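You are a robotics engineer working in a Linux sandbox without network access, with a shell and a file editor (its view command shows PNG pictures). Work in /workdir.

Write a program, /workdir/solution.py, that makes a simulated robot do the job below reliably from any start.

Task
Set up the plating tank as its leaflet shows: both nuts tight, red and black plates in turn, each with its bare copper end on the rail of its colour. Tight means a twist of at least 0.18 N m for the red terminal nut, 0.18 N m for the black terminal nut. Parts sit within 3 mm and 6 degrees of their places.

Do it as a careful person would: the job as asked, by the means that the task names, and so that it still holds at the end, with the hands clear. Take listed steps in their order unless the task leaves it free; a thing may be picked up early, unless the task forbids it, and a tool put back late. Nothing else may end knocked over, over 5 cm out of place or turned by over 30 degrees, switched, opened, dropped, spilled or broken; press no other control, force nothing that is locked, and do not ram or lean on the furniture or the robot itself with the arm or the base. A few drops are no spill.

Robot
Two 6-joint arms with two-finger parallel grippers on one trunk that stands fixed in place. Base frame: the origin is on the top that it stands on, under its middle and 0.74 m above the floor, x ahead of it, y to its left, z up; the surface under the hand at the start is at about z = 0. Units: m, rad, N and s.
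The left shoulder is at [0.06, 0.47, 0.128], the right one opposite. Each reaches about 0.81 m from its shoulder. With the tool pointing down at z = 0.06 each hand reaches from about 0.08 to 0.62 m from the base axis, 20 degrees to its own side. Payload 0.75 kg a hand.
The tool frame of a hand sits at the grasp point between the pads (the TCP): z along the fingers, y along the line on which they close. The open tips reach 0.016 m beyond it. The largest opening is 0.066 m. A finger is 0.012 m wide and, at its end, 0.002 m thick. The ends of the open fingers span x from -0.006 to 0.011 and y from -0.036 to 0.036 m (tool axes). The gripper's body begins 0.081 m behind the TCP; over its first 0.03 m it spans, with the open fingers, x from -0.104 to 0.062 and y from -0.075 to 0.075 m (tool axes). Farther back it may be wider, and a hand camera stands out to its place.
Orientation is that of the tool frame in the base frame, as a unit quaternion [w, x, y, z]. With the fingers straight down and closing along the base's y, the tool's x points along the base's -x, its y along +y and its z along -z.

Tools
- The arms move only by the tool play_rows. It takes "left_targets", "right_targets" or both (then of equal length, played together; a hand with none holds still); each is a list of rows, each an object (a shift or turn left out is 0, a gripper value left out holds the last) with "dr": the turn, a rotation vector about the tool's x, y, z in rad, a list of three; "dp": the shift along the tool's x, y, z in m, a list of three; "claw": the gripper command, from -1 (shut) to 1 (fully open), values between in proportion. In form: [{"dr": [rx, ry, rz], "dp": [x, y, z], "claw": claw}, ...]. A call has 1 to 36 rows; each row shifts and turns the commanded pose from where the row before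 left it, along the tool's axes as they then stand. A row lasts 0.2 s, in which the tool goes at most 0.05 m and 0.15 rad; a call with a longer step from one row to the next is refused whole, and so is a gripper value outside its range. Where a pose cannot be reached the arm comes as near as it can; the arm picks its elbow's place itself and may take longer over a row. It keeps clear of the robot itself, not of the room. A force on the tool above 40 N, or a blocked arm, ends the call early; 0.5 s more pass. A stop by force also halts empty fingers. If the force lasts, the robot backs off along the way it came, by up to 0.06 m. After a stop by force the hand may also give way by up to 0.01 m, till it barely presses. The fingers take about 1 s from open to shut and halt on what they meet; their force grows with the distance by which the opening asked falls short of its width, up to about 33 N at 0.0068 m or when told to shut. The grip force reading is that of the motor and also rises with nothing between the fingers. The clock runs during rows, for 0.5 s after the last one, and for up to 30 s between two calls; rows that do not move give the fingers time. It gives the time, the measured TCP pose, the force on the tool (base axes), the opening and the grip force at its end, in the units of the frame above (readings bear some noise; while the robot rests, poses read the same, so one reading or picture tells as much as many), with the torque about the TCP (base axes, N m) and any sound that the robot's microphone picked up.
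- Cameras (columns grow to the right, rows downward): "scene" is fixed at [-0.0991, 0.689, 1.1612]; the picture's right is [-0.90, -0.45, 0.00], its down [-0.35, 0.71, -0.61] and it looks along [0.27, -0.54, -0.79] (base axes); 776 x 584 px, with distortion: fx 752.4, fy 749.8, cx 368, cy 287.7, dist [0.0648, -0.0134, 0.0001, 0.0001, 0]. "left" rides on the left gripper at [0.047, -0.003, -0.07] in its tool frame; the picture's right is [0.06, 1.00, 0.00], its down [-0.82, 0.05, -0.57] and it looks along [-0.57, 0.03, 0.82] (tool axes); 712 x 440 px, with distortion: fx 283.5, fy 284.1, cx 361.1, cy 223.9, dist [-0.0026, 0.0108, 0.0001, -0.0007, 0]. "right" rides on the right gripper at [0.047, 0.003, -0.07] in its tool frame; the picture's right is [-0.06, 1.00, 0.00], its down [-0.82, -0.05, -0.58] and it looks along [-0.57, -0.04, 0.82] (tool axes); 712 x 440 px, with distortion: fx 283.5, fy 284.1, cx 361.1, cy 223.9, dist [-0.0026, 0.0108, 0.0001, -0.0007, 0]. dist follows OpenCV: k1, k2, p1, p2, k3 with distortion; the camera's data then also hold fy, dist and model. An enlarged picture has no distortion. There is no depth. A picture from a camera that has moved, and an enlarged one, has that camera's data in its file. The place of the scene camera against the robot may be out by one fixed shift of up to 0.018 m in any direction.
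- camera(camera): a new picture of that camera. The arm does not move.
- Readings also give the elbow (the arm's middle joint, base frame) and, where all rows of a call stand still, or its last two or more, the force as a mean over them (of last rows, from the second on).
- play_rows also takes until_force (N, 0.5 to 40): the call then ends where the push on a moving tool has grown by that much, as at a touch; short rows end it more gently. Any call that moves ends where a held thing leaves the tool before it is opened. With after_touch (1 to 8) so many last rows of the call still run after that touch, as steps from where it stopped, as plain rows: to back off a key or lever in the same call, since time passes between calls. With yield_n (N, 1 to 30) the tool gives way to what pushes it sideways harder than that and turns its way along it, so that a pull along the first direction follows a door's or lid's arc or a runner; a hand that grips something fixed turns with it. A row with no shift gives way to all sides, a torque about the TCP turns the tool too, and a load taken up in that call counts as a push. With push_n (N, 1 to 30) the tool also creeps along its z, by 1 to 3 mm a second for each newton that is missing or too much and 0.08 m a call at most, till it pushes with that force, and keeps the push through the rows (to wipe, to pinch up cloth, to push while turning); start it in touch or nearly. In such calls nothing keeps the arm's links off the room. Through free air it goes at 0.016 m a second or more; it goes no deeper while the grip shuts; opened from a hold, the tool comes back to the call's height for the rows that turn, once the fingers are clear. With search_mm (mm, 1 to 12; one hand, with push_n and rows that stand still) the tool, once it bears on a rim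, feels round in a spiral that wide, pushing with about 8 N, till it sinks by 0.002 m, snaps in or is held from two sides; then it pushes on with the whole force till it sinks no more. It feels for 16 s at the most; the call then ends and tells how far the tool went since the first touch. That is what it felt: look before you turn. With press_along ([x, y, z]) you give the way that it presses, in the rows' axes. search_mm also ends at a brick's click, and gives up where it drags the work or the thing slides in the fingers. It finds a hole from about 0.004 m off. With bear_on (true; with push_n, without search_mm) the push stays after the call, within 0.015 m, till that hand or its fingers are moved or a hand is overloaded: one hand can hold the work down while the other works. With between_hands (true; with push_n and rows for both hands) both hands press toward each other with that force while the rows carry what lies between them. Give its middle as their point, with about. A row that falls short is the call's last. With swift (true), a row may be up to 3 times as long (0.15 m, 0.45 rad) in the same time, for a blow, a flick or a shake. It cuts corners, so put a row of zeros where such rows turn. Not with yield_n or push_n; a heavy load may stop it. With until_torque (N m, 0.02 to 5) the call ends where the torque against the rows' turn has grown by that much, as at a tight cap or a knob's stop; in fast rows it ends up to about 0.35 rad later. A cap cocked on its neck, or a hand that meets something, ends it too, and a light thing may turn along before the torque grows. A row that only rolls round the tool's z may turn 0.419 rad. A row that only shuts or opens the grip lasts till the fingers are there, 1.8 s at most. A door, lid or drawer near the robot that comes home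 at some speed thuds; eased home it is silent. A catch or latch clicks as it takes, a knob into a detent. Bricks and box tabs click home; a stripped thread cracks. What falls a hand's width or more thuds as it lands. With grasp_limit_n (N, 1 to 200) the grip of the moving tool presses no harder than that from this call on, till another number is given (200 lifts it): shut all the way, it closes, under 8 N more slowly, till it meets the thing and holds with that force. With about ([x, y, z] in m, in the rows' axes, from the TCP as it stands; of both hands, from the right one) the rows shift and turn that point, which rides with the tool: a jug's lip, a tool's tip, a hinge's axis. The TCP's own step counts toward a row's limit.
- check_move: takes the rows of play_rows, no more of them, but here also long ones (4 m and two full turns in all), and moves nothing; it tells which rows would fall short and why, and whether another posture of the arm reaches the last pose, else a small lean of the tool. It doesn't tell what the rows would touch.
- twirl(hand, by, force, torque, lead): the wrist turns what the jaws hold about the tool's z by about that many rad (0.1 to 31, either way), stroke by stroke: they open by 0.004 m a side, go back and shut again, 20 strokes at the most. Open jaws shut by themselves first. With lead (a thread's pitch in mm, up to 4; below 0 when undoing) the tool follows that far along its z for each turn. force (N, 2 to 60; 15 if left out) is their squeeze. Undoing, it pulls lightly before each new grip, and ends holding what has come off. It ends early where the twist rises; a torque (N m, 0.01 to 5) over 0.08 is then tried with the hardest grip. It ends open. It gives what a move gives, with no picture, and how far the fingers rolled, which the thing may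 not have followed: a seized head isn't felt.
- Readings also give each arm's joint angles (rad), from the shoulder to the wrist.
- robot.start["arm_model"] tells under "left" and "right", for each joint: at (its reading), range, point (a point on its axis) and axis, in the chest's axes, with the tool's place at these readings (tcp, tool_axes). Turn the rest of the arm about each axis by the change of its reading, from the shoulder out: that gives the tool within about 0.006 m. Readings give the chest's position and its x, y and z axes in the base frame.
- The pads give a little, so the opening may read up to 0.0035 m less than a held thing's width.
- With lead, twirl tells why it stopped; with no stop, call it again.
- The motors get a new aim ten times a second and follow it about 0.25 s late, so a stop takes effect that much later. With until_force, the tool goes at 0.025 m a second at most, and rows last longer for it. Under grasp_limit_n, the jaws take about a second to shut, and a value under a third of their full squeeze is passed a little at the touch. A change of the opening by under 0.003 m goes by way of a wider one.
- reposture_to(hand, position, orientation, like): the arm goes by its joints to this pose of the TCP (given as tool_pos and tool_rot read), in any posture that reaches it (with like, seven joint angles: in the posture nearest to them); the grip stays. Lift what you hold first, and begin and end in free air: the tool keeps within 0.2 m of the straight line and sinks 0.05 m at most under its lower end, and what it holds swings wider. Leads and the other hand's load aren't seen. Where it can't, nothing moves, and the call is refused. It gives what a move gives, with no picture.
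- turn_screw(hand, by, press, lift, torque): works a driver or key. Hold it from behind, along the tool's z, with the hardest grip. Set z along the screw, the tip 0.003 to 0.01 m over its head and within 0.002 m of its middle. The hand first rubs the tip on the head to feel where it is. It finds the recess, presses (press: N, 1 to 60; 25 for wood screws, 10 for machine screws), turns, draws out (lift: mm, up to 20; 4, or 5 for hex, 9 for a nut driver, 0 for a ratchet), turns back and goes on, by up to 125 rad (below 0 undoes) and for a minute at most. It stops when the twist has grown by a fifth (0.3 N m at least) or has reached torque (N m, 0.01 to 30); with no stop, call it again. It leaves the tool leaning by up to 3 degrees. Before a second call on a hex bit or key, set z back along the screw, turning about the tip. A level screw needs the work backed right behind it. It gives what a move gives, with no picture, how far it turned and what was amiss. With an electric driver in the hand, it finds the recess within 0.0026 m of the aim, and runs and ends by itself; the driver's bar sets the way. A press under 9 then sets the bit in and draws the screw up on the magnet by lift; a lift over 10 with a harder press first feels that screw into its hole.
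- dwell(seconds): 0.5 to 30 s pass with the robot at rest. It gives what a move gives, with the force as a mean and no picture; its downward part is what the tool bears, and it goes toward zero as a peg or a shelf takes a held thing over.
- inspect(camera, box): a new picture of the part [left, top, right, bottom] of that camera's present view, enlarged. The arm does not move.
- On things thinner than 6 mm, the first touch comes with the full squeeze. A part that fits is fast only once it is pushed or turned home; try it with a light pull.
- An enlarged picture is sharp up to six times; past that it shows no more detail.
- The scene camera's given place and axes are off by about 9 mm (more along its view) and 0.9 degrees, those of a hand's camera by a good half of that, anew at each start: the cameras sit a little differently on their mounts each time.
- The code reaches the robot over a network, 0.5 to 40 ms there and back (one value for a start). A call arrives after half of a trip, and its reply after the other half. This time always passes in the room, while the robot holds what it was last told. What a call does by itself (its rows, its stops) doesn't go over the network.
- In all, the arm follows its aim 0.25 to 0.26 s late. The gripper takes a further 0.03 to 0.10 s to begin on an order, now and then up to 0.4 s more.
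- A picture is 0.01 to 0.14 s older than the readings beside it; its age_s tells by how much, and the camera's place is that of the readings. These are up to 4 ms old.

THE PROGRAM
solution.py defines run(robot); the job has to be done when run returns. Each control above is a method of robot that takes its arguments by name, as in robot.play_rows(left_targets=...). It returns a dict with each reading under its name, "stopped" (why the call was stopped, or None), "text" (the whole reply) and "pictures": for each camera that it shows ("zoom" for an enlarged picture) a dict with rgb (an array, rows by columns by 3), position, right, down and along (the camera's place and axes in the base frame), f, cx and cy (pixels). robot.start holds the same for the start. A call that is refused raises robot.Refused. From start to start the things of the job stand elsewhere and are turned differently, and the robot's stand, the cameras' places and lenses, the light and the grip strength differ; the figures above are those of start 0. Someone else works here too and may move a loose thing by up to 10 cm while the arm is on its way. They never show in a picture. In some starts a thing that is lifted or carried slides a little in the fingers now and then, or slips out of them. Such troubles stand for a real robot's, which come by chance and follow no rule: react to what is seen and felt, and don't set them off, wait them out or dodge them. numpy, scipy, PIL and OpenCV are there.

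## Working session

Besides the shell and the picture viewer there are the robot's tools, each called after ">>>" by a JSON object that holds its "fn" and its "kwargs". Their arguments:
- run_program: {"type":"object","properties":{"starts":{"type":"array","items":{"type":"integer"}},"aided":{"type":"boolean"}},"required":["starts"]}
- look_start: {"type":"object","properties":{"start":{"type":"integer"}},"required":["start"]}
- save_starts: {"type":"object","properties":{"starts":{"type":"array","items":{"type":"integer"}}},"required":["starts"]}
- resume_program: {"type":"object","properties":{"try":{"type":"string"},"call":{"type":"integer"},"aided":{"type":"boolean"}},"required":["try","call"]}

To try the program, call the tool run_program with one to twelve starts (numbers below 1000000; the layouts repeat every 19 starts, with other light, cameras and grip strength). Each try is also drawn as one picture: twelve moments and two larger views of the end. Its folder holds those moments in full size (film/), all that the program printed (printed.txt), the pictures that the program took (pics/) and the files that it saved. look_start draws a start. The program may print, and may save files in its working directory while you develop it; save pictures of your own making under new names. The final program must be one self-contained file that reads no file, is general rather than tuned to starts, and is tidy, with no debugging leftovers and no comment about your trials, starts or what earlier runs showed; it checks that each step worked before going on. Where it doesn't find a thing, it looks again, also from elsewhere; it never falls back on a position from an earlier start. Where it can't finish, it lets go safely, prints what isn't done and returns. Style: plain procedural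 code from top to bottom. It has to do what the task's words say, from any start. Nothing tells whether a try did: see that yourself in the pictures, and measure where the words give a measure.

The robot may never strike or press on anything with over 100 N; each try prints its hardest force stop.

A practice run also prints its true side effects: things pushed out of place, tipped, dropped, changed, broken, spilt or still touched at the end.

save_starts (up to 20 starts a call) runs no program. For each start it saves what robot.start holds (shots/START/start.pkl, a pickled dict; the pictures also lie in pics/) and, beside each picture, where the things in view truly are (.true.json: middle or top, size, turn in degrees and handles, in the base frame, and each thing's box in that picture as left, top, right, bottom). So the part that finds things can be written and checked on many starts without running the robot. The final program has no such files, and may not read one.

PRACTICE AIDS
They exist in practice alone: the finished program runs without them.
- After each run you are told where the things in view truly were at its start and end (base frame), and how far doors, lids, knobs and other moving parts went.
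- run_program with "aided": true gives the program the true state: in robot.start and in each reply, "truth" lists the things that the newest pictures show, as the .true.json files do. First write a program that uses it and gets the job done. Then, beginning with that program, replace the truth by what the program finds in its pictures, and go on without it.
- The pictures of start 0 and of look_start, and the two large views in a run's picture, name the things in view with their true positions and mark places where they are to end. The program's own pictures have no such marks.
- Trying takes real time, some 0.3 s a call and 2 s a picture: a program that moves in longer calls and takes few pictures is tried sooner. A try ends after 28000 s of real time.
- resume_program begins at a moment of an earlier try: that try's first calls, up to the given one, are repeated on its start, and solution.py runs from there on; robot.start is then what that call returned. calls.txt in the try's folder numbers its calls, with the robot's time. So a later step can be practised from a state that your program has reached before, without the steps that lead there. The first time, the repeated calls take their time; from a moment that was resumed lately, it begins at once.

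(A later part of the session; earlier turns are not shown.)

```bash
cd /workdir && cat src/d_vision.py src/e_find.py
```

```text
# ---------------------------------------------------------------- pictures

NEAR_BOX = [118, 0, 594, 294]
WIDE_BOX = [0, 0, 712, 440]


def take_view(arm, crop=WIDE_BOX):
    picture = world.robot.inspect(camera=arm.name, box=crop)['pictures']['zoom']
    return Record(arm=arm, q=arm.q, image=picture['rgb'].astype('f4'), size=np.array(picture['rgb'].shape[1::-1]),
                  f=picture['f'], centre=np.array([picture['cx'], picture['cy']]), maps={},
                  fingers=make_shape(finger_solids(arm.opening / MM), step=2))


def camera_pose(view):
    return tool_pose(view.arm, view.q) @ view.arm.eye


def pixels(view, points):
    return points[..., :2] / np.maximum(points[..., 2:], 0.005) * view.f + view.centre


def likeness(rgb, colour):
    """How well pixels match the colours with these indices, from 0 to 1."""
    level = np.log(rgb + 8)
    red, green, blue = level[..., 0], level[..., 1], level[..., 2]
    tone, total = TONE_TABLE[colour], 0
    for k, value in enumerate((red - green, green - blue, np.maximum(np.maximum(red, green), blue))):
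        total = total + np.maximum(abs(value - tone[..., k]) / tone[..., k + 3] - 0.7, 0) ** 2
    return np.exp(-0.5 * total)


def colour_map(view, colour):
    """The likeness of a colour all over a picture; -1 on the fingers and on the border."""
    if colour not in view.maps:
        smooth = cv2.GaussianBlur(view.image, (0, 0), 0.7)
        found = likeness(smooth, colour)
        if colour == COLOUR['grey']:
            # In dim light the tray is as grey as the sparger on it, which is still the darker of the two.
            level = np.log(smooth.max(2) + 8)
            usual = cv2.GaussianBlur(level * found, (0, 0), 12) / (cv2.GaussianBlur(found, (0, 0), 12) + 1e-6)
            found = found * (1 - np.tanh((level - usual - 0.03) / 0.06)) / 2
        found = cv2.GaussianBlur(found, (0, 0), 0.8)
        for solid in view.fingers.solids:
            corners = pixels(view, apply(inv(view.arm.eye), solid.corners)).round().astype('i4')
            cv2.fillConvexPoly(found, cv2.convexHull(corners), -1)
        view.maps[colour] = cv2.rectangle(found, (0, 0), tuple(view.size - 1), -1)
    return view.maps[colour]


def first_hits(shape, placed, rays):
    """For rays from the camera (z = 1): the depth and the index of the first solid of a shape that they meet."""
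    depth, index = np.full(len(rays), np.inf), np.full(len(rays), -1)
    origin, x, y = inv(placed)[:3, 3], rays[:, 0], rays[:, 1]
    for k, solid in enumerate(shape.solids):
        corners = apply(placed, solid.corners)
        flat = corners[:, :2] / np.maximum(corners[:, 2:], 1e-4)
        low, high = flat.min(0), flat.max(0)
        near = np.flatnonzero((x >= low[0]) & (x <= high[0]) & (y >= low[1]) & (y <= high[1]))
        if len(near):
            slope = rays[near] @ (placed[:3, :3] @ solid.planes[:, :3].T) + 1e-12
            cut = -(solid.planes[:, :3] @ origin + solid.planes[:, 3]) / slope
            enter, leave = np.where(slope < 0, cut, 0).max(1), np.where(slope > 0, cut, np.inf).min(1)
            hit = (enter < leave) & (enter < depth[near])
            depth[near[hit]], index[near[hit]] = enter[hit], k
    return depth, index


def scenery(view, but=None):
    """The fingers and the known things that are not in a thing's own model: each (shape, pose in the camera's frame)."""
    to_camera = inv(camera_pose(view))
    return [(view.fingers, inv(view.arm.eye))] + [
        (thing.shape, inv(view.arm.eye) @ thing.pose if thing.hand is view.arm else to_camera @ world_pose(thing))
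        for thing in known_things() if thing is not but and not (thing.done and but is world.tank)]


def outline(view, shape, placed, others):
    """The visible edge points of a shape: indices, normals in the picture, lengths as seen and the colours beyond."""
    sight = shape.points - inv(placed)[:3, 3]
    index = np.flatnonzero(((shape.side_a * sight).sum(1) * (shape.side_b * sight).sum(1) < 0)
                           & (shape.colour != COLOUR['blind']))
    points = apply(placed, shape.points[index])
    uv = pixels(view, points)
    inside = (points[:, 2] > 0.01) & (uv > 4).all(1) & (uv < view.size - 5).all(1)
    index, points = index[inside], points[inside]
    normal = np.cross(shape.along[index], sight[index])
    length = shape.length[index] * norm(normal, axis=1) / norm(sight[index], axis=1)
    normal *= np.sign((normal * (shape.side_a + shape.side_b)[index]).sum(1))[:, None]
    normal = (normal @ placed[:3, :3].T)[:, :2]
    normal /= norm(normal, axis=1)[:, None] + 1e-12
    gap = np.c_[normal, np.zeros(len(index))] * 1.5 / view.f
    rays = np.vstack([points / points[:, 2:] - gap, points / points[:, 2:] + gap])
    depth, own = first_hits(shape, placed, rays)
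    colour = np.array([solid.colour for solid in shape.solids] + [-1])[own]
    for other, there in others:
        other_depth, hit = first_hits(other, there, rays)
        nearer = other_depth < depth - 1.0 * MM
        depth[nearer], own[nearer] = other_depth[nearer], -1
        colours = np.array([COLOUR['blind'] if other is view.fingers else solid.colour for solid in other.solids])
        colour[nearer] = colours[hit[nearer]]
    # Steel mirrors what is close behind it, and so shows no edge against that.
    n, clearance = len(index), np.where(shape.colour[index] == COLOUR['steel'], 25 * MM, -4 * MM)
    beyond = colour[n:]
    keep = ((own[:n] == shape.solid[index]) & (beyond != shape.colour[index]) & (beyond != COLOUR['blind'])
            & ((depth[n:] > points[:, 2] + clearance) | (own[n:] >= 0)))
    return index[keep], normal[keep], length[keep], beyond[keep]


def find_edges(view, uv, normal, inner, outer, reach):
    """For each outline point: the offset along its normal to the likeliest edge, and that edge's score."""
    steps = np.arange(-reach - 2, reach + 2.1)
    line = uv[:, None] + normal[:, None] * steps[:, None]
    tangent = (normal[:, ::-1] * [1, -1])[:, None]
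    profile = sum(cv2.remap(view.image, (line + tangent * side).astype('f4'), None, cv2.INTER_LINEAR,
                            borderMode=cv2.BORDER_REPLICATE) for side in (-1.5, 0, 1.5)) / 3
    slope = norm(profile[:, 2:] - profile[:, :-2], axis=2)
    before, here, after = slope[:, :-2], slope[:, 1:-1], slope[:, 2:]
    inner, outer = inner[:, None], outer[:, None]
    beyond = np.where(outer >= 0, likeness(profile[:, 4:], outer), 1)
    beyond *= np.where(inner < COLOUR['grey'], 1 - 0.7 * likeness(profile[:, 4:], inner), 1)
    beyond *= (inner != COLOUR['pit']) | (profile[:, :-4].sum(2) < 0.8 * profile[:, 4:].sum(2))
    score = here / (here + 25) * likeness(profile[:, :-4], inner) * (0.15 * (inner != COLOUR['pit']) + 0.85 * beyond)
    score *= ((here >= before) & (here > after) & (here > 7)) * np.exp(-0.7 * (steps[2:-2] / reach) ** 2)
    best = np.arange(len(uv)), score.argmax(1)
    curve = before[best] - 2 * here[best] + after[best] - 1e-6
    return steps[2:-2][best[1]] + np.clip(0.5 * (before[best] - after[best]) / curve, -0.5, 0.5), score[best]


def find_dots(view, uv, reach):
    """For each of these places: the way to the likeliest small dark spot, and that spot's score."""
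    if 'dots' not in view.maps:
        down, right = np.gradient(cv2.GaussianBlur(np.log(view.image.sum(2) + 24), (0, 0), 1.0))
        (yy, xy), xx = np.gradient(down), np.gradient(right, axis=1)
        view.maps['dots'] = np.maximum(xx + yy - np.hypot(xx - yy, 2 * xy), 0)
    ways = np.mgrid[-reach:reach + 0.1:0.5, -reach:reach + 0.1:0.5].reshape(2, -1).T
    found = cv2.remap(view.maps['dots'], (uv[:, None] + ways).astype('f4'), None, cv2.INTER_CUBIC)
    found *= np.exp(-0.7 * (ways ** 2).sum(1) / reach ** 2)
    top = found.max(1, keepdims=True)
    weights = np.maximum(found - 0.6 * top, 1e-9) * (norm(ways - ways[found.argmax(1), None], axis=2) < 2)
    return weights @ ways / weights.sum(1, keepdims=True), 6 * top[:, 0]


def fit_shape(view, shape, start, expected, covariance, others, reaches=(9, 5, 3, 3)):
    """Fits a shape's pose in the camera's frame to a picture, given a prior; tells how much of the outline agrees."""
    placed, prior = start, inv(covariance)
    for turn, reach in enumerate(reaches):
        if turn % 2 == 0:
            index, normal, length, beyond = outline(view, shape, placed, others)
            points = shape.points[index]
            if len(index) < 8:
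                return Record(placed=placed, quality=0.0, seen=0.0, support=0.0, shown=0.0, snug=0.0, surprise=0.0)
        uv = pixels(view, apply(placed, points))
        offset, score = find_edges(view, uv, normal, shape.colour[index], beyond, reach)
        dots = shape.colour[index] == COLOUR['dot']
        if dots.any():
            ways, score[dots] = find_dots(view, pixels(view, apply(placed, shape.middles[index[dots]])), reach)
            offset[dots] = (ways * normal[dots]).sum(1)
        target = uv + normal * offset[:, None]
        trust = np.minimum(score / 0.3, 1) * (score > 0.04) * np.minimum(length / (3 * MM), 1) * (1 + 7 * dots)
        for step in range(5):
            there = apply(placed, points)
            miss = ((target - pixels(view, there)) * normal).sum(1)
            pull = np.c_[normal, -(normal * there[:, :2]).sum(1) / there[:, 2]] * view.f / there[:, 2:] @ placed[:3, :3]
            jacobian = np.c_[pull, np.cross(points, pull)]
            weight = trust / (1 + (miss / max(0.7, reach / 2 * 0.7 ** step)) ** 2) ** 2
            information = jacobian.T @ (jacobian * weight[:, None])
            gradient = jacobian.T @ (weight * miss) - prior @ between(expected, placed)
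            placed = placed @ twist(np.linalg.solve(information + prior, gradient))
    agrees = (abs(miss) < np.maximum(1.2, 0.55 * MM * view.f / there[:, 2])) & (score > 0.08)
    snug = np.average(np.exp(-miss ** 2) * agrees, weights=length * (shape.colour[index] != COLOUR['steel']) + 1e-9)
    support = (length * (1 + 3 * dots))[agrees].sum()
    length = length * ((shape.colour[index] < COLOUR['steel']) + 4 * dots * agrees)
    delta = between(expected, placed)
    return Record(placed=placed, information=information, delta=delta, surprise=delta @ prior @ delta, snug=snug, support=support,
                  quality=length[agrees].sum() / (length.sum() + 1e-9), seen=length[agrees].sum(), shown=length.sum(), uv=pixels(view, there), ok=agrees, index=index, miss=miss, mm=there[:, 2] / view.f / MM, score=score, beyond=beyond)


def mark_scores(view, marks, rotations, positions):
    """How well colour marks agree with a picture, for arrays of poses in the camera's frame."""
    total = 1
    for colour, points, wanted in marks:
        there = (points @ np.swapaxes(rotations, -1, -2).astype('f4')) + positions[..., None, :].astype('f4')
        scale = np.float32(view.f) / np.maximum(there[..., 2], 0.005)
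        u, v = (np.clip(there[..., k] * scale + np.float32(view.centre[k] + 0.5), 0, view.size[k] - 1).astype('i4')
                for k in (0, 1))
        value = colour_map(view, colour)[v, u]
        agreement = np.where(value < 0, 0.4, value if wanted else 1 - value).mean(-1)
        total = total * (0.05 + 0.95 * agreement if wanted else 0.25 + 0.75 * agreement)
    return total


# ---------------------------------------------------------------- the filter

ARM_STATES = 18


def known_things():
    return [thing for thing in world.things if thing.pose is not None and not (thing.seated and world.tank.pose is None)]


def world_pose(thing):
    if thing.hand:
        return tool_pose(thing.hand) @ thing.pose
    return world.tank.pose @ thing.pose if thing.seated else thing.pose


def set_pose(thing, matrix, covariance, hand=None, seated=False):
    """Starts a thing's estimate anew: in the base frame, in the frame of the hand that holds it, or in the tank's."""
    thing.pose, thing.hand, thing.seated = matrix, hand, seated
    world.covariance[thing.slot, :] = 0
    world.covariance[:, thing.slot] = 0
    world.covariance[thing.slot, thing.slot] = covariance


def loosen(thing, covariance):
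    world.covariance[thing.slot, thing.slot] += covariance


def expect(view, thing):
    """A thing's pose in the camera's frame, and its Jacobian over the filter's state. No thing: the fingers."""
    arm = view.arm
    jacobian = np.zeros((6, len(world.covariance)))
    if thing is None:
        placed = inv(arm.eye)
    elif thing.hand is arm:
        placed = inv(arm.eye) @ thing.pose
    else:
        placed = inv(camera_pose(view)) @ world_pose(thing)
        to_thing = -adjoint(inv(world_pose(thing)) @ arm.base)
        jacobian[:, arm.first:arm.first + 6] = to_thing @ chain(arm, view.q + arm.offset)[1]
        jacobian[:, arm.first + 6:arm.first + 12] = to_thing @ adjoint(pose(arm.shoulder))
        if thing.seated:
            jacobian[:, world.tank.slot] = adjoint(inv(thing.pose))
    jacobian[:, arm.first + 12:arm.first + 18] = -adjoint(inv(placed))
    if thing is not None:
        jacobian[:, thing.slot] = np.eye(6)
    doubt, distance = jacobian @ world.covariance @ jacobian.T, norm(placed[:3, 3])
    return placed, jacobian, doubt + 0.01 * np.diag(np.diag(doubt)) + spread(0.15 + 6 * distance ** 2, 0.05 + 0.5 * distance)


def absorb(fit, jacobian, covariance):
    """Takes a fit into the filter."""
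    link = world.covariance @ jacobian.T
    change = link @ np.linalg.solve(covariance, fit.delta)
    gain = fit.information @ inv(np.eye(6) + covariance @ fit.information)
    world.covariance -= link @ (gain + gain.T) @ link.T / 2
    for arm in world.arms:
        offset, base, eye = change[arm.first:arm.first + ARM_STATES].reshape(3, 6)
        arm.offset = arm.offset + offset
        arm.base = arm.base @ pose(arm.shoulder) @ twist(base) @ pose(-arm.shoulder)
        arm.eye = arm.eye @ twist(eye)
    for thing in world.things:
        if thing.pose is not None:
            thing.pose = thing.pose @ twist(change[thing.slot])


# ---------------------------------------------------------------- finding things

# The plates' rack and the probes' holder (mm): how far they go on past the last part, half their width, their height.
STANDS = {'plate': (22, 52, 80), 'probe': (24, 18, 45)}
CELL = 5 * MM
CELLS = np.stack(np.meshgrid(np.arange(0, 0.66, CELL), np.arange(-0.6, 0.6, CELL), 0.0, indexing='ij'), -1)[:, :, 0]


def climb(view, shape, start, covariance, rounds=(1, 0.6, 0.3, 0.15), count=150):
    """Shifts and turns a pose at random, within a covariance, toward a better mark score."""
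    root, best, top = np.linalg.cholesky(covariance), start, 0
    for scale in rounds:
        steps = world.random.standard_normal((count, 6)) @ root.T * scale
        steps[0] = 0
        turn = np.cross(np.eye(3), steps[:, None, 3:])
        scores = mark_scores(view, shape.marks, best[:3, :3] @ (np.eye(3) + turn + turn @ turn / 2), apply(best, steps[:, :3]))
        best, top = best @ twist(steps[scores.argmax()]), scores.max()
    return best, top


def measure(view, thing, tries=0):
    """Fits a thing near where it is expected; tries adds wider searches within its uncertainty."""
    shape = view.fingers if thing is None else thing.model
    expected, jacobian, covariance = expect(view, thing)
    others = [] if thing is None else scenery(view, thing)
    best = fit_shape(view, shape, expected, expected, covariance, others)
    shown = best.shown
    for attempt in range(tries):
        if best.quality > 0.9:
            break
        if shape.marks and attempt % 2:
            start, reaches = climb(view, shape, expected, covariance, count=400)[0], (14, 9, 5, 3, 3)
        else:
            start = expected @ twist(np.linalg.cholesky(covariance) @ world.random.standard_normal(6) * (attempt > 0))
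            reaches = (25, 18, 12, 8, 5, 3, 3) if thing else (60, 40, 25, 14, 9, 5, 3)
        fit = fit_shape(view, shape, start, expected, covariance, others, reaches)
        if merit(fit) > 1.03 * merit(best):
            best = fit
    best.jacobian, best.covariance, best.shown = jacobian, covariance, shown
    return best


def merit(fit):
    return fit.quality * fit.support * (fit.surprise < 30)


def credible(fit, thing):
    return fit.quality > thing.least_quality and fit.seen > thing.least_seen and fit.surprise < 30


def own_colour(view, thing, placed):
    """How well a picture shows a thing's chief colour where a pose in the camera's frame puts it; 0.4 out of view."""
    return mark_scores(view, thing.shape.marks[:1], placed[:3, :3], placed[:3, 3])


def misled(view, thing, fit):
    """Whether a poor fit has caught on the wrong edges: the thing's colour is missing, or it lies farther along."""
    if not thing.grasps or thing.hand or fit.quality > 0.8 or (thing.seated and thing.kind == 'probe'):
        return False
    shifts = np.arange(-100, 101, 4) * MM
    scores = mark_scores(view, thing.shape.marks, fit.placed[:3, :3], apply(fit.placed, shifts[:, None] * [1, 0, 0]))
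    gain = scores.max() / scores[abs(shifts) < 5 * MM].max()
    return (own_colour(view, thing, fit.placed) < 0.2
            or (thing.kind in ('sparger', 'rail') and gain > 1.8 + 1.2 * thing.seated + 0.3 * thing.failures))


def track(view, thing, tries=0):
    """Updates a thing from a picture if it shows there as expected."""
    fit = measure(view, thing, tries)
    if fit.seen: DEBUG("track", thing.name, view.arm.name, fit.quality, fit.seen, fit.surprise, (fit.delta*1000).round(), (np.sqrt(np.diag(fit.covariance))*1000).round())
    found = credible(fit, thing) and not misled(view, thing, fit)
    if found:
        absorb(fit, fit.jacobian, fit.covariance)
    return found


def calibrate_eye(views):
    """Finds the camera's place on the hand from the fingers, which stay dark while the background changes."""
    view = changed(views[0], image=np.max([view.image for view in views], axis=0))
    fit = measure(view, None, tries=25)
    if fit.quality < 0.75:
        raise Trouble(f'the {view.arm.name} camera does not show its fingers')
    absorb(fit, fit.jacobian, fit.covariance)


def guesses(view, thing, rest):
    """Poses (score, base frame) in a rest at which the thing's marks match a picture."""
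    shape, camera = thing.shape, camera_pose(view)
    colour, anchor = shape.marks[0][0], rest.rotation @ shape.marks[0][1][0]
    height = rest.level + rest.height + anchor[2]
    step = max(2, round(thing.grain * view.f / (camera[2, 3] - height)))
    uv = np.argwhere(colour_map(view, colour)[::step, ::step] > 0.35)[:, ::-1] * step
    rays = np.c_[(uv - view.centre) / view.f, np.ones(len(uv))]
    sight = rays @ camera[:3, :3].T
    depth = (height - camera[2, 3]) / np.minimum(sight[:, 2], -1e-6)
    spots = camera[:3, 3] + sight * depth[:, None]
    keep = (spots[:, 0] > -0.02) & (spots[:, 0] < 0.72) & (abs(spots[:, 1]) < 0.8) & (depth > 0)
    if rest.level:
        keep &= (abs(apply(inv(world.tank.pose), spots)[:, :2]) < [0.135, 0.07]).all(1)
    stands = [(stand, inv(camera) @ there) for kind, stand, there in world.stands if kind != thing.kind]
    for other, there in scenery(view, thing) + stands:
        other_depth, hit = first_hits(other, there, rays)
        keep &= (hit < 0) | (other_depth > depth + (3 if rest.level else 12) * MM)
    spots = world.random.permutation(spots[keep])[:4000]
    if not len(spots):
        return []
    turns = np.array([rot_z(yaw * DEG) for yaw in rest.yaws])
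    to_camera = inv(camera)
    rotations = to_camera[:3, :3] @ turns @ rest.rotation
    scores = np.vstack([mark_scores(view, shape.marks, rotations, apply(to_camera, part[:, None] - turns @ anchor))
                        for part in np.array_split(spots, 1 + len(spots) * len(turns) // 20000)])
    found = []
    while len(found) < 8 and scores.max() > 0.06:
        spot, yaw = np.unravel_index(scores.argmax(), scores.shape)
        found.append((scores.max(), pose(spots[spot] - turns[yaw] @ anchor, turns[yaw] @ rest.rotation)))
        alike = turns[:, :, 0] @ turns[yaw, :, 0] > np.cos(25 * DEG)
        scores[np.ix_(norm(spots - spots[spot], axis=1) < 12 * MM, alike)] = 0
    return found


def upright_doubt(matrix, shift_mm, turn_deg):
    """The covariance of a pose from its standard deviations along and about the axes of its parent frame."""
    to_thing = adjoint(pose(rotation=matrix[:3, :3].T))
    return to_thing @ spread(shift_mm, turn_deg) @ to_thing.T


def rest_covariance(matrix, rest):
    return upright_doubt(matrix, [15, 15, rest.height_doubt], [rest.tilt_doubt, rest.tilt_doubt, 8])


def detect(views, thing, rests):
    """Searches pictures for a thing in any of these rests and starts its estimate at the best match."""
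    thing.pose, thing.hand, thing.seated, candidates, best = None, None, False, [], None
    for view in views:
        to_camera = inv(camera_pose(view))
        for rest in rests:
            for score, matrix in guesses(view, thing, rest):
                doubt = spread(2, 1) + rest_covariance(matrix, rest) / 4
                start, score = climb(view, thing.shape, to_camera @ matrix, doubt)
                candidates.append((score, view, rest, matrix, start))
    candidates.sort(key=lambda candidate: -candidate[0])
    for score, view, rest, matrix, start in candidates[:60 if thing.kind == 'nut' else 14]:
        if best and best[0] > 0.9 * score ** 0.3:
            break
        set_pose(thing, matrix, rest_covariance(matrix, rest))
        expected, jacobian, covariance = expect(view, thing)
        fit = fit_shape(view, thing.model, start, expected, covariance, scenery(view, thing))
        worth = fit.snug * rest.odds * score ** 0.3 * min(1, fit.seen / thing.least_seen / 2)
        DEBUG('cand', thing.name, score, tilt_of(matrix)/DEG, fit.snug, fit.quality, fit.seen, getattr(fit,'surprise',0), matrix[:3, 3])
        spot = (camera_pose(view) @ fit.placed)[:3, 3]
        taken = any(other is not thing and other.kind == thing.kind and norm(world_pose(other)[:3, 3] - spot) < 10 * MM
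                    for other in known_things())
        if credible(fit, thing) and not taken and (best is None or worth > best[0]):
            best = worth, view, rest, matrix, fit, jacobian, covariance
    thing.pose = None
    if best is None:
        return False
    worth, view, rest, matrix, fit, jacobian, covariance = best
    set_pose(thing, matrix, rest_covariance(matrix, rest))
    absorb(fit, jacobian, covariance)
    DEBUG('found', thing.name, worth, fit.quality, fit.seen)
    for other in views:
        if other is not view and thing.kind != 'leaflet':
            track(other, thing, tries=8 if thing is world.tank else 2)
    return True


def note_stands(kind):
    """Puts a box where the upright things of a kind stand in a row: the plates' rack or the probes' holder."""
    spots = np.array([thing.pose[:3, 3] for thing in world.things if thing.kind == kind and thing.pose is not None
                      and not thing.seated and thing.hand is None and tilt_of(thing.pose) < 15 * DEG])
    if len(spots) == sum(thing.kind == kind for thing in world.things):
        half_length, half_width, height = STANDS[kind]
        middle = spots.mean(0) * [1, 1, 0]
        along = np.linalg.svd((spots - middle)[:, :2])[2][0]
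        reach = (spots - middle)[:, :2] @ along / MM
        shape = make_shape([('white', box(reach.min() - half_length, reach.max() + half_length, -half_width, half_width,
                                          0, height))])
        world.stands = [stand for stand in world.stands if stand[0] != kind]
        world.stands.append((kind, shape, pose(middle, rot_z(np.arctan2(along[1], along[0])))))


def find_things(views):
    """Searches pictures for all things whose places are not known; one that has been lifted may lie on or in the tank."""
    for thing in world.things:
        rests = [rest for rest in thing.rests if not rest.fallen or thing.failures or thing.origin is not None]
        if thing.origin is not None:
            rests += [changed(rest, level=level, odds=0.9 * rest.odds) for rest in rests for level in (RIM, TANK_FLOOR)]
        if thing.pose is None and detect(views, thing, rests) and thing.kind in STANDS:
            note_stands(thing.kind)


def map_table(views):
    """Marks the cells of the table that have its own colour in at least one picture."""
    world.bare = np.zeros(CELLS.shape[:2], bool)
    for arm in world.arms:
        tints = []
        for view in (view for view in views if view.arm is arm):
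            uv = pixels(view, apply(inv(camera_pose(view)), CELLS)).astype('f4')
            level = np.log(cv2.remap(cv2.blur(view.image, (3, 3)), uv, None, cv2.INTER_LINEAR) + 8)
            shown = cv2.remap(colour_map(view, COLOUR['white']) + 1, uv, None, cv2.INTER_NEAREST) > 0.5
            tints.append(np.where(shown, level[..., 0] - level[..., 2], np.nan))
        world.bare |= (abs(np.array(tints) - np.nanpercentile(tints, 30)) < 0.09).any(0)
```

```bash
cd /workdir && cat src/g_setup.py src/h_move.py src/i_look.py
```

```text
# ---------------------------------------------------------------- the things and the robot

RIM = 95.5 * MM
TANK_FLOOR = 14 * MM


def make_rest(height, yaws, rotation=np.eye(3), height_doubt=0.5, tilt_doubt=0.5, odds=1.0, fallen=False):
    """A way to lie: the origin's height (mm), the yaws to try, and how sure height (mm) and tilt (degrees) are.

    Ways in which only a fallen thing lies are tried when a thing has been looked for in vain, or has been lifted.
    """
    return Record(height=height * MM, yaws=yaws, rotation=rotation, height_doubt=height_doubt, tilt_doubt=tilt_doubt,
                  odds=odds, fallen=fallen, level=0)


def make_grasps(pinch, depth, floor, width, gap, yaws, cost=0.0, leans=range(-48, 49, 8), pad=2.5, final=True):
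    """Ways to pinch a point of a thing (mm), so far from the fingertips and with these no lower than the floor.

    Those that are not final serve only to bring the thing to where it can be taken better.
    """
    grasps = []
    for lean in leans:
        point = np.array(pinch, float)
        point[2] = max(point[2], floor + depth * np.cos(lean * DEG) + 8.5 * abs(np.sin(lean * DEG)))
        for yaw in yaws:
            rotation = pointing(yaw * DEG, lean * DEG)
            grasps.append(Record(tool=pose((point - rotation @ [pad, 0, 15.9 - depth]) * MM, rotation), pinch=point * MM,
                                 width=width * MM, opening=(width + 2 * gap) * MM, lean=lean, yaw=yaw, final=final,
                                 cost=cost + min((lean / 25) ** 2, 4)))
    return grasps


# For each kind, in mm: how far it must be lifted to come free; how far over its place it begins to enter, is lined up
# once more, and how far past it it is pressed; how much of its outline a picture must show; how finely it is sought.
LENGTHS = ('lift', 'entry', 'pause', 'past', 'least_seen', 'grain')
# Then the share of its outline that must fit, and the yaws at which it is the same.
KINDS = {
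    'tank': ((0, 0, 0, 0, 200, 6), 0.55, [0]),
    'leaflet': ((0, 0, 0, 0, 150, 10), 0.35, [0]),
    'sparger': ((45, 77, 8, 0.5, 200, 4), 0.45, [0]),
    'rail': ((30, 12.5, 0, 2.5, 150, 4), 0.55, [0, 180]),
    'nut': ((25, 2, 0, 3.5, 35, 3), 0.75, range(0, 360, 15)),
    'plate': ((90, 70, 14, 2, 85, 3.5), 0.4, [0]),
    'probe': ((55, 60, 0, 2, 30, 2), 0.55, range(0, 360, 15)),
}


def add_thing(name, kind, shape, rests, grasps=(), place=(0, 0, 0), yaw=0):
    """Lists a thing with its place (mm, degrees) in the tank's frame."""
    first, (lengths, least_quality, like_yaws) = 2 * ARM_STATES + 6 * len(world.things), KINDS[kind]
    thing = Record(name=name, kind=kind, shape=shape, model=shape, rests=rests, grasps=grasps, least_quality=least_quality,
                   turns=[pose(rotation=rot_z(like * DEG)) for like in like_yaws], round=len(like_yaws) > 2,
                   place=pose(np.array(place) * MM, rot_z(yaw * DEG)), slot=slice(first, first + 6),
                   pose=None, origin=None, hand=None, seated=False, arrived=False, done=False, failures=0, idle=[], turned=0,
                   **dict(zip(LENGTHS, np.array(lengths) * MM)))
    world.things.append(thing)
    return thing


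def make_things():
    """Lists the things in the order in which they are sought."""
    world.things, fine, coarse = [], range(0, 360, 4), range(0, 360, 15)
    world.tank = add_thing('tank', 'tank', tank_shape(), [make_rest(95.5, fine, height_doubt=0.3, tilt_doubt=0.1)])

    rests = [make_rest(83, fine, height_doubt=1, tilt_doubt=1.5)]
    rests += [make_rest(7, fine, rot_x(roll * DEG), 6, 6, fallen=True) for roll in (-88, 88)]
    grasps = (make_grasps((0, 0, 19), 8, 9, 7.9, 3.5, (0, 180), 0, range(-32, 49, 8))
              + make_grasps((0, 0, 19), 8, 9, 7.9, 3.5, (0, 180), 14, (-40, -48))
              + make_grasps((0, 0, 19), 8, 9.5, 31.6, 4, (90, 270), 0.5)
              + make_grasps((0, 0, 20), 2, 9.5, 31.6, 4, (90, 270), 12, (-56, -48, 48, 56)))
    for colour, yaw, xs in (('red', 90, (-72, -24, 24, 72)), ('black', -90, (-48, 0, 48))):
        shape = plate_shape(colour)
        for k, x in enumerate(xs):
            add_thing(f'{colour} plate {k + 1}', 'plate', shape, rests, grasps, (x, 0, 5), yaw)

    # Held across its length, the sparger has its ring in the camera's view.
    grasps = [grasp for yaw in coarse for grasp in make_grasps(
        (-88, 0, 109), 10, 98, 14, 5, [yaw], 3 * np.cos(yaw * DEG) ** 2, range(-16, 49, 8), final=abs(yaw % 180 - 90) < 40)]
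    add_thing('sparger', 'sparger', sparger_shape(), [make_rest(8, fine, height_doubt=4, tilt_doubt=2)], grasps, (0, 0, -79.5))

    rests = [make_rest(8, np.arange(0, 360, 2.4), height_doubt=8, tilt_doubt=5)]
    rests += [make_rest(13, np.arange(0, 360, 2.4), rot_x(90 * DEG), 8, 5, fallen=True)]
    grasps = [grasp for x in (12, -12, 36, -36) for grasp in make_grasps((x, 0, 9), 6, 2.5, 13.6, 4, (0, 180), (x / 30) ** 2)]
    grasps += make_grasps((0, 0, 9), 3, 6, 38.8, 2.3, (90, 270), 3, range(-16, 17, 8))
    grasps += make_grasps((0, 0, 9), 2, 2, 38.8, 2.3, (90, 270), 14, (-56, -48, -40, 40, 48, 56))
    for colour, y in (('red', 50), ('black', -50)):
        add_thing(f'{colour} rail', 'rail', rail_shape(colour), rests, grasps, (0, y, 0))

    for name, colour, cap, stem, x, y in (('heater', 'orange', 9.9, 7, -107, 0), ('probe', 'green', 7.9, 5, 107, 18),
                                          ('thermometer', 'yellow', 7.4, 3, 107, -18)):
        rests = [make_rest(8, [0], height_doubt=1, tilt_doubt=2), make_rest(cap, fine, rot_y(89 * DEG), 5, 5, fallen=True)]
        # Leaning toward its own side, the camera looks along the stem and sees little of it.
        grasps = (make_grasps((0, 0, 79), 8, 65, 2 * cap, 4, coarse, 0, range(-48, 9, 8))
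                  + make_grasps((0, 0, 79), 8, 65, 2 * cap, 4, coarse, 8, range(16, 49, 8))
                  + make_grasps((0, 0, 78), 3, 65, 2 * cap, 4, coarse, 6, (-56, -48)))
        add_thing(name, 'probe', probe_shape(colour, cap, stem), rests, grasps, (x, y, -60))

    world.leaflet = add_thing('leaflet', 'leaflet', leaflet_shape(), [make_rest(3, range(-30, 31, 3), rot_y(30 * DEG), 2, 1)])

    rests = [make_rest(3, [0], height_doubt=5), make_rest(6, range(0, 360, 30), rot_y(47 * DEG), 4, 6, 0.9),
             make_rest(15, range(0, 360, 30), rot_y(90 * DEG), 4, 5, 0.9), make_rest(3, [0], np.eye(3), 5, 5, 0.9),
             make_rest(20, [0], rot_y(180 * DEG), 5, 5, 0.8, fallen=True)]
    grasps = (make_grasps((0, 0, 14), 4, 10, 25.6, 4, coarse, 0, [0], pad=0)
              + make_grasps((0, 0, 14), 4, 9, 25.6, 4, coarse, 12, [-15, 15])
              + make_grasps((0, 0, 14), 4, 8, 25.6, 4, coarse, 16, [-22, 22])
              + make_grasps((0, 0, 11.4), 5, 2, 25.6, 4, coarse, 0.2, np.r_[-176:0:8, 8:177:8], final=False)
              + make_grasps((0, 0, 15), 2.5, 10, 25.6, 3, range(0, 360, 5), 10, range(-24, 25, 4), final=False))
    for colour, y in (('red', 50), ('black', -50)):
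        add_thing(f'{colour} nut', 'nut', nut_shape(colour), rests, grasps, (104, y, 11))


def make_arm(name, side, start):
    arm = Record(name=name, side=side, shoulder=np.array([0.06, 0.47 * side, 0.128]), first=ARM_STATES * (side < 0),
                 offset=np.zeros(6), base=np.eye(4), bias=np.zeros(6), held=None, synced=False)
    arm.q = np.delete(start['arm_model'][name]['at'], 2)
    arm.aim, arm.opening = arm.q.copy(), start[name + '_gripper_width']
    picture = start['pictures'][name]
    axes = np.array([picture['right'], picture['down'], picture['along']]).T
    arm.eye = inv(chain(arm, arm.q)[0]) @ pose(picture['position'], cv2.Rodrigues(cv2.Rodrigues(axes)[0])[0])
    arm.home = np.array([0, -0.3, 1.4, 0, 1.75, 0])
    return arm


def set_up(robot):
    world.robot, world.random, world.hands, world.bare, world.slots = robot, np.random.default_rng(0), {}, None, []
    world.arms = [make_arm('left', 1, robot.start), make_arm('right', -1, robot.start)]
    make_things()
    trunk = make_shape([('grey', lathe(0, 0, [(58, 0), (58, 70)])), ('grey', lathe(0, 0, [(30, 70), (30, 600)], 10))], step=10)
    foot = make_shape([('grey', lathe(0, 0, [(100, 0), (100, 15), (60, 50), (60, 130)], 24))], step=10)
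    world.stands = [('trunk', trunk, np.eye(4))] + [('foot', foot, pose(arm.shoulder * [1, 1, 0])) for arm in world.arms]
    doubt = np.r_[0.025, 0.02, 0.025, 0.045, 0.04, 0.04, [2 * MM] * 3, [0.25 * DEG] * 3, [4.5 * MM] * 3, [0.4 * DEG] * 3]
    world.covariance = np.diag(np.r_[doubt, doubt, np.zeros(6 * len(world.things))] ** 2)


# ---------------------------------------------------------------- moving

CRUISE = 0.15
WIDE_OPEN = 66 * MM
# The hand behind the fingers: their runner, the camera, the bracket opposite and the wrist.
BODY = [('blind', corners) for corners in (box(-31, 27, -75, 75, -106, -79), box(27, 62, -14, 14, -92, -68),
                                           box(-112, -31, -25, 25, -134, -88), box(-48, 48, -48, 48, -230, -106))]


def take_in(reply):
    """Notes the joint readings, refined by the tool's position, the openings and the torques about the vertical."""
    for arm in world.arms:
        q = np.delete(reply[arm.name + '_joint angles'], 2)
        tool, motion = chain(arm, q)
        shifts = motion[:3] + np.cross(motion[3:].T, tool[:3, 3]).T
        arm.q = q + np.linalg.pinv(shifts) @ (reply[arm.name + '_tool_pos'] - tool[:3, 3])
        arm.opening, arm.twist = reply[arm.name + '_gripper_width'], reply[arm.name + '_torque'][2]


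def aim_for(arm, q, heading=0):
    """The aim that brings the soft joints to readings q: ahead of their sag, and of their friction where they move."""
    reach = abs(0.306 * np.sin(q[1] + 0.196) + FOREARM * np.sin(q[1] + q[2]))
    sag, friction = np.array([0, 50 * reach - 5, 11, 0, 0, 0]), np.array([5.3, 27 * reach, 8.5, 1.3, 2.5, 4])
    return q + arm.bias + (friction * heading - sag) / 1000


def lose_aim(arm):
    arm.aim, arm.synced = aim_for(arm, arm.q), False


def command(arm, control, **arguments):
    """Calls one of the robot's controls for an arm; a stop or a refusal is a trouble."""
    try:
        reply = control(**arguments)
        take_in(reply)
        why = reply['stopped']
    except world.robot.Refused as refusal:
        why = str(refusal)
    if why:
        for either in world.arms:
            lose_aim(either)
        raise Trouble(f'the {arm.name} arm was stopped ({why})')


def sync(arm):
    """Sets the arm's aim outright: rows only shift it, and a stop leaves it unknown."""
    arm.bias = np.zeros(6)
    arm.aim, arm.synced = aim_for(arm, arm.q), True
    tool = chain(arm, arm.aim)[0]
    turn = Rotation.from_matrix(tool[:3, :3]).as_quat()
    command(arm, world.robot.reposture_to, hand=arm.name, position=tool[:3, 3].tolist(),
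            orientation=np.roll(turn, 1).tolist(), like=np.insert(arm.aim, 2, 0).tolist())


def play(arm, rows):
    for first in range(0, len(rows), 36):
        command(arm, world.robot.play_rows, **{arm.name + '_targets': rows[first:first + 36]})


def rows_to(arm, aim):
    """The rows that take the arm's aim to these joint angles; a mere roll may go faster."""
    turn = 0.14 if (aim != arm.aim)[:5].any() else 0.36
    for count in range(1 + int(abs(aim - arm.aim).max() / turn), 200):
        tools = [chain(arm, q)[0] for q in np.linspace(arm.aim, aim, count + 1)]
        steps = [between(a, b).round(9) for a, b in zip(tools, tools[1:])]
        if all(norm(step[:3]) < 0.04 and norm(step[3:]) < turn for step in steps):
            break
    arm.aim = aim
    return [{'dp': step[:3].tolist(), 'dr': step[3:].tolist()} for step in steps]


def follow(arm, path, gain=0.6, start=None):
    """Leads the joint readings along a path, and learns a share of what they miss its end by."""
    rows, wanted, heading = [], arm.q if start is None else start, np.zeros(6)
    for q in path:
        moves = abs(q - wanted) > [0.0008, 0.0015, 0.0015, 0.0015, 0.0015, 0.0015]
        heading, wanted = np.where(moves, np.sign(q - wanted), heading), np.where(moves, q, wanted)
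        rows += rows_to(arm, aim_for(arm, wanted, heading))
    play(arm, rows + [{}] * (len(rows) > 2 or start is not None))
    DEBUG('follow', arm.name, (arm.q - wanted) * 1000, heading, arm.bias * 1000)
    miss = between(tool_pose(arm, wanted), tool_pose(arm))
    if norm(miss[:3]) > 30 * MM or norm(miss[3:5]) > 0.1 or abs(miss[5]) > 0.5:
        lose_aim(arm)
        raise Trouble(f'the {arm.name} arm did not get where it was sent')
    step = gain * (wanted - arm.q)
    arm.bias = arm.bias + step / max(abs(step).max() / 0.02, 1)


def joints_for(arm, tool):
    q = joints(arm, tool)
    if q is None:
        raise Trouble(f'a pose is out of the {arm.name} arm\'s reach')
    return q


def astray(arm, tool):
    """How far the fingertips, or the corners of what they hold, are beside where this tool pose would put them."""
    points = apply(arm.held.pose, arm.held.shape.corners) if arm.held else np.array(box(-0.02, 0.02, -0.02, 0.02, 0, 0.016))
    return norm((apply(tool_pose(arm), points) - apply(tool, points)) * [1, 1, 0.3], axis=1).max()


def settle(arm, tool, within=0.7 * MM):
    """Brings the tool to a nearby pose, by as many small corrections as the soft joints need."""
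    goal = joints_for(arm, tool)
    for attempt in range(7):
        if astray(arm, tool) < within * (1 + attempt / 8):
            break
        follow(arm, np.linspace(arm.q, goal, 2 + int(astray(arm, tool) / 0.01))[1:])
    DEBUG('settle', attempt, astray(arm, tool) * 1000)


def column(arm, tool, height, start=None):
    """The joint readings from a tool pose straight up by a height, or as far as the arm reaches."""
    path = [joints_for(arm, tool) if start is None else start]
    path += [joints(arm, raised(tool, h), -0.04) for h in np.linspace(0, height, 2 + int(height / 0.01))[1:]]
    return path[:[q is None for q in path + [None]].index(True)]


def rise(arm, height):
    follow(arm, column(arm, tool_pose(arm), height, arm.q))


def descend(arm, tool, height, within):
    """Goes over a tool pose and then straight down to a height over it."""
    drop = tool_pose(arm)[2, 3] - tool[2, 3] - height
    if drop > 3 * MM:
        follow(arm, column(arm, raised(tool, height), drop)[::-1])
    settle(arm, raised(tool, height), within)


def lower(arm, tool, height):
    """Comes straight down to a pose from a height over it, pushing a few newtons at most; tells the height left."""
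    free_bias = arm.bias
    for step in [*np.linspace(height, 0, 2 + int(height / 0.004))[1:], 0, 0]:
        follow(arm, [joints_for(arm, raised(tool, step))], gain=0.5)
        added = arm.bias - free_bias
        push = norm(between(tool_pose(arm), tool_pose(arm, arm.q + added)) * [1, 1, 1, 0.2, 0.2, 0.2])
        arm.bias = free_bias + added / max(push / (5 * MM), 1)
        left = tool_pose(arm)[2, 3] - tool[2, 3]
        DEBUG('lower', step * 1000, (tool_pose(arm)[:3, 3] - raised(tool, step)[:3, 3]) * 1000)
        if left - step > 6 * MM or (step == 0 and left < 1 * MM):
            break
    if left > 1 * MM:
        arm.bias = free_bias
    play(arm, rows_to(arm, aim_for(arm, arm.q)))
    return left


def grip(arm, opening):
    play(arm, [{'claw': float(np.clip((opening + 0.5 * MM) / (33 * MM) - 1, -1, 1)) if opening else -1.0}, {}])


def hand_solids(opening):
    key = round(opening / MM)
    if key not in world.hands:
        world.hands[key] = make_shape(finger_solids(key, (-6, 11)) + BODY, step=50).solids
    return world.hands[key]


def obstacles(but=None):
    """Points on the edges of all known things and stands."""
    placed = [(thing.shape, world_pose(thing)) for thing in known_things() if thing.hand is None and thing is not but]
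    placed += [(shape, there) for kind, shape, there in world.stands]
    leaflet = [apply(there, [(0, y, z) for y in np.arange(-0.2, 0.21, 0.02) for z in np.arange(0.02, 0.3, 0.02)])
               for shape, there in placed if shape is world.leaflet.shape]
    return np.vstack([apply(there, shape.points) for shape, there in placed] + leaflet)


def gaps(solids, placed, points):
    """For each solid: about how far the nearest of the points is, up to 30 mm."""
    local, found = apply(inv(placed), points[norm(points - placed[:3, 3], axis=1) < 0.28]), []
    for solid in solids:
        near = local[((local > solid.corners.min(0) - 0.03) & (local < solid.corners.max(0) + 0.03)).all(1)]
        found.append((near @ solid.planes[:, :3].T + solid.planes[:, 3]).max(1).min(initial=0.03))
    return np.array(found)


def lowest(arm, tool):
    """The lowest corner of the hand and its load at a tool pose."""
    corners = apply(tool, np.vstack([solid.corners for solid in hand_solids(arm.opening)]
                                    + ([apply(arm.held.pose, arm.held.shape.corners)] if arm.held else [])))
    return corners[corners[:, 2].argmin()]


def headroom(arm, tool):
    return max(CRUISE - lowest(arm, tool)[2], 0)


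def lifted(arm, q):
    """The joints with the arm swung up at the shoulder till the hand and its load pass over everything."""
    q = q.copy()
    for _ in range(3):
        low = lowest(arm, tool_pose(arm, q))
        q[1] -= max(CRUISE - low[2], 0) / max(norm((low - arm.shoulder)[:2]), 0.2)
    return q


def route(arm, start, goal):
    return [lifted(arm, q) for q in np.linspace(start, goal, 2 + int(abs(goal - start).max() / 0.06))]


def room_along(arm, path):
    points = obstacles()
    points = points[points[:, 2] > CRUISE - 0.015]
    tools = [tool_pose(arm, q) for q in path]
    room = [gaps(hand_solids(arm.opening), tool, points).min() for tool in tools]
    return min(room + [gaps(arm.held.shape.solids, tool @ arm.held.pose, points).min() for tool in tools if arm.held])


def leave(arm):
    if not arm.synced or abs(arm.bias).max() > 0.02:
        follow(arm, [lifted(arm, arm.q)])
        sync(arm)


def park(arm):
    if abs(arm.q - arm.home).max() > 0.1:
        leave(arm)
        follow(arm, route(arm, arm.q, arm.home))


def travel(arm, goal):
    """Goes up, over and down to these joint readings, with the other arm out of the way."""
    park(world.arms[arm.side > 0])
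    leave(arm)
    path = route(arm, arm.q, goal)
    if room_along(arm, path) < 0.012:
        detours = [route(arm, arm.q, via) + route(arm, via, goal) for via in
                   (np.r_[(arm.q[0] + goal[0]) / 2, arm.home[1:5], roll] for roll in (arm.q[5], goal[5]))]
        path = max([path] + detours, key=lambda candidate: room_along(arm, candidate))
    for k in range(6):
        world.covariance[arm.first + k, arm.first + k] += 0.001 ** 2 * norm(goal - arm.q)
    follow(arm, path + [goal])


# ---------------------------------------------------------------- looking about

# Where the left camera goes to see the table: x, y, z, yaw and lean (degrees). The right one mirrors it.
SURVEY = [(0.28, 0.03, 0.42, -90, 22), (0.29, 0.2, 0.43, -90, 17), (0.31, 0.37, 0.44, -90, 17), (0.33, 0.53, 0.44, 90, 17)]
AHEAD = 0.2, 0.2, 0.42, -20, 48


def view_from(arm, spot, shake=0, crop=NEAR_BOX):
    """A picture from a spot, changed by as much of the shake as the arm reaches."""
    for share in (1, 0.5, 0):
        x, y, z, yaw, lean = np.add(spot, share * shake)
        rotation = pointing(yaw * arm.side * DEG, lean * DEG)
        tool = pose([x, y * arm.side, z] - rotation @ arm.eye[:3, 3], rotation)
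        if joints(arm, tool, 0.1) is not None:
            break
    travel(arm, joints_for(arm, tool))
    return take_view(arm, crop)


def view_of(arm, point, distance, crop=NEAR_BOX):
    """A picture of a point from a distance, from one of the sides that the arm reaches easily."""
    choices = []
    for yaw in range(0, 360, 20):
        for lean in (10, 20, 30, 40):
            rotation = pointing(yaw * DEG, lean * DEG)
            sight = rotation @ rot_y(-14 * DEG)[:, 2]
            q = joints(arm, pose(point - distance * sight - rotation @ arm.eye[:3, 3], rotation), 0.1)
            if q is not None and q[2] > 0.6:
                choices.append((abs(lean - 15) / 15 + abs(q - arm.q).max() / 3 + world.random.random(), q))
    for cost, q in sorted(choices, key=lambda choice: choice[0]):
        if room_along(arm, [lifted(arm, q)]) > 0.02:
            travel(arm, lifted(arm, q))
            return take_view(arm, crop)
    raise Trouble(f'the {arm.name} camera cannot be brought over a place')


def confirm(views, thing):
    """Refines a thing's place from pictures, or drops it if none of them shows the thing there."""
    loosen(thing, spread(1, 0.5))
    coloured = thing is world.tank or any(own_colour(view, thing, expect(view, thing)[0]) > 0.5 for view in views)
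    if not coloured or not sum(track(view, thing, tries=2) for view in views):
        thing.pose = None


def survey():
    """Looks the whole table over, drops the places that no longer hold and searches for what is missing."""
    views, shake = [], world.random.uniform(-1, 1, 5) * [0.02, 0.04, 0.01, 30, 6] * (world.bare is not None)
    for arm in world.arms:
        if not arm.held:
            grip(arm, WIDE_OPEN)
        views += [view_from(arm, spot, shake) for spot in SURVEY]
        if world.bare is None:
            calibrate_eye(views[-len(SURVEY):])
        if world.leaflet.pose is None and arm.side > 0:
            views.append(view_from(arm, AHEAD, crop=WIDE_BOX))
    if world.tank.pose is not None:
        confirm(views, world.tank)
    if world.tank.pose is None and not detect(views, world.tank, world.tank.rests):
        raise Trouble('the tank is not to be seen')
    for arm in world.arms[::-1]:
        views.append(view_of(arm, world.tank.pose[:3, 3], 0.33))
        track(views[-1], world.tank, tries=8)
    for thing in world.things:
        if thing.grasps and not thing.done and not thing.hand:
            if thing.pose is None and thing.arrived:
                set_pose(thing, thing.place, spread(2, 2), seated=True)
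            if thing.pose is not None:
                confirm(views, thing)
    find_things(views)
    map_table(views)
```

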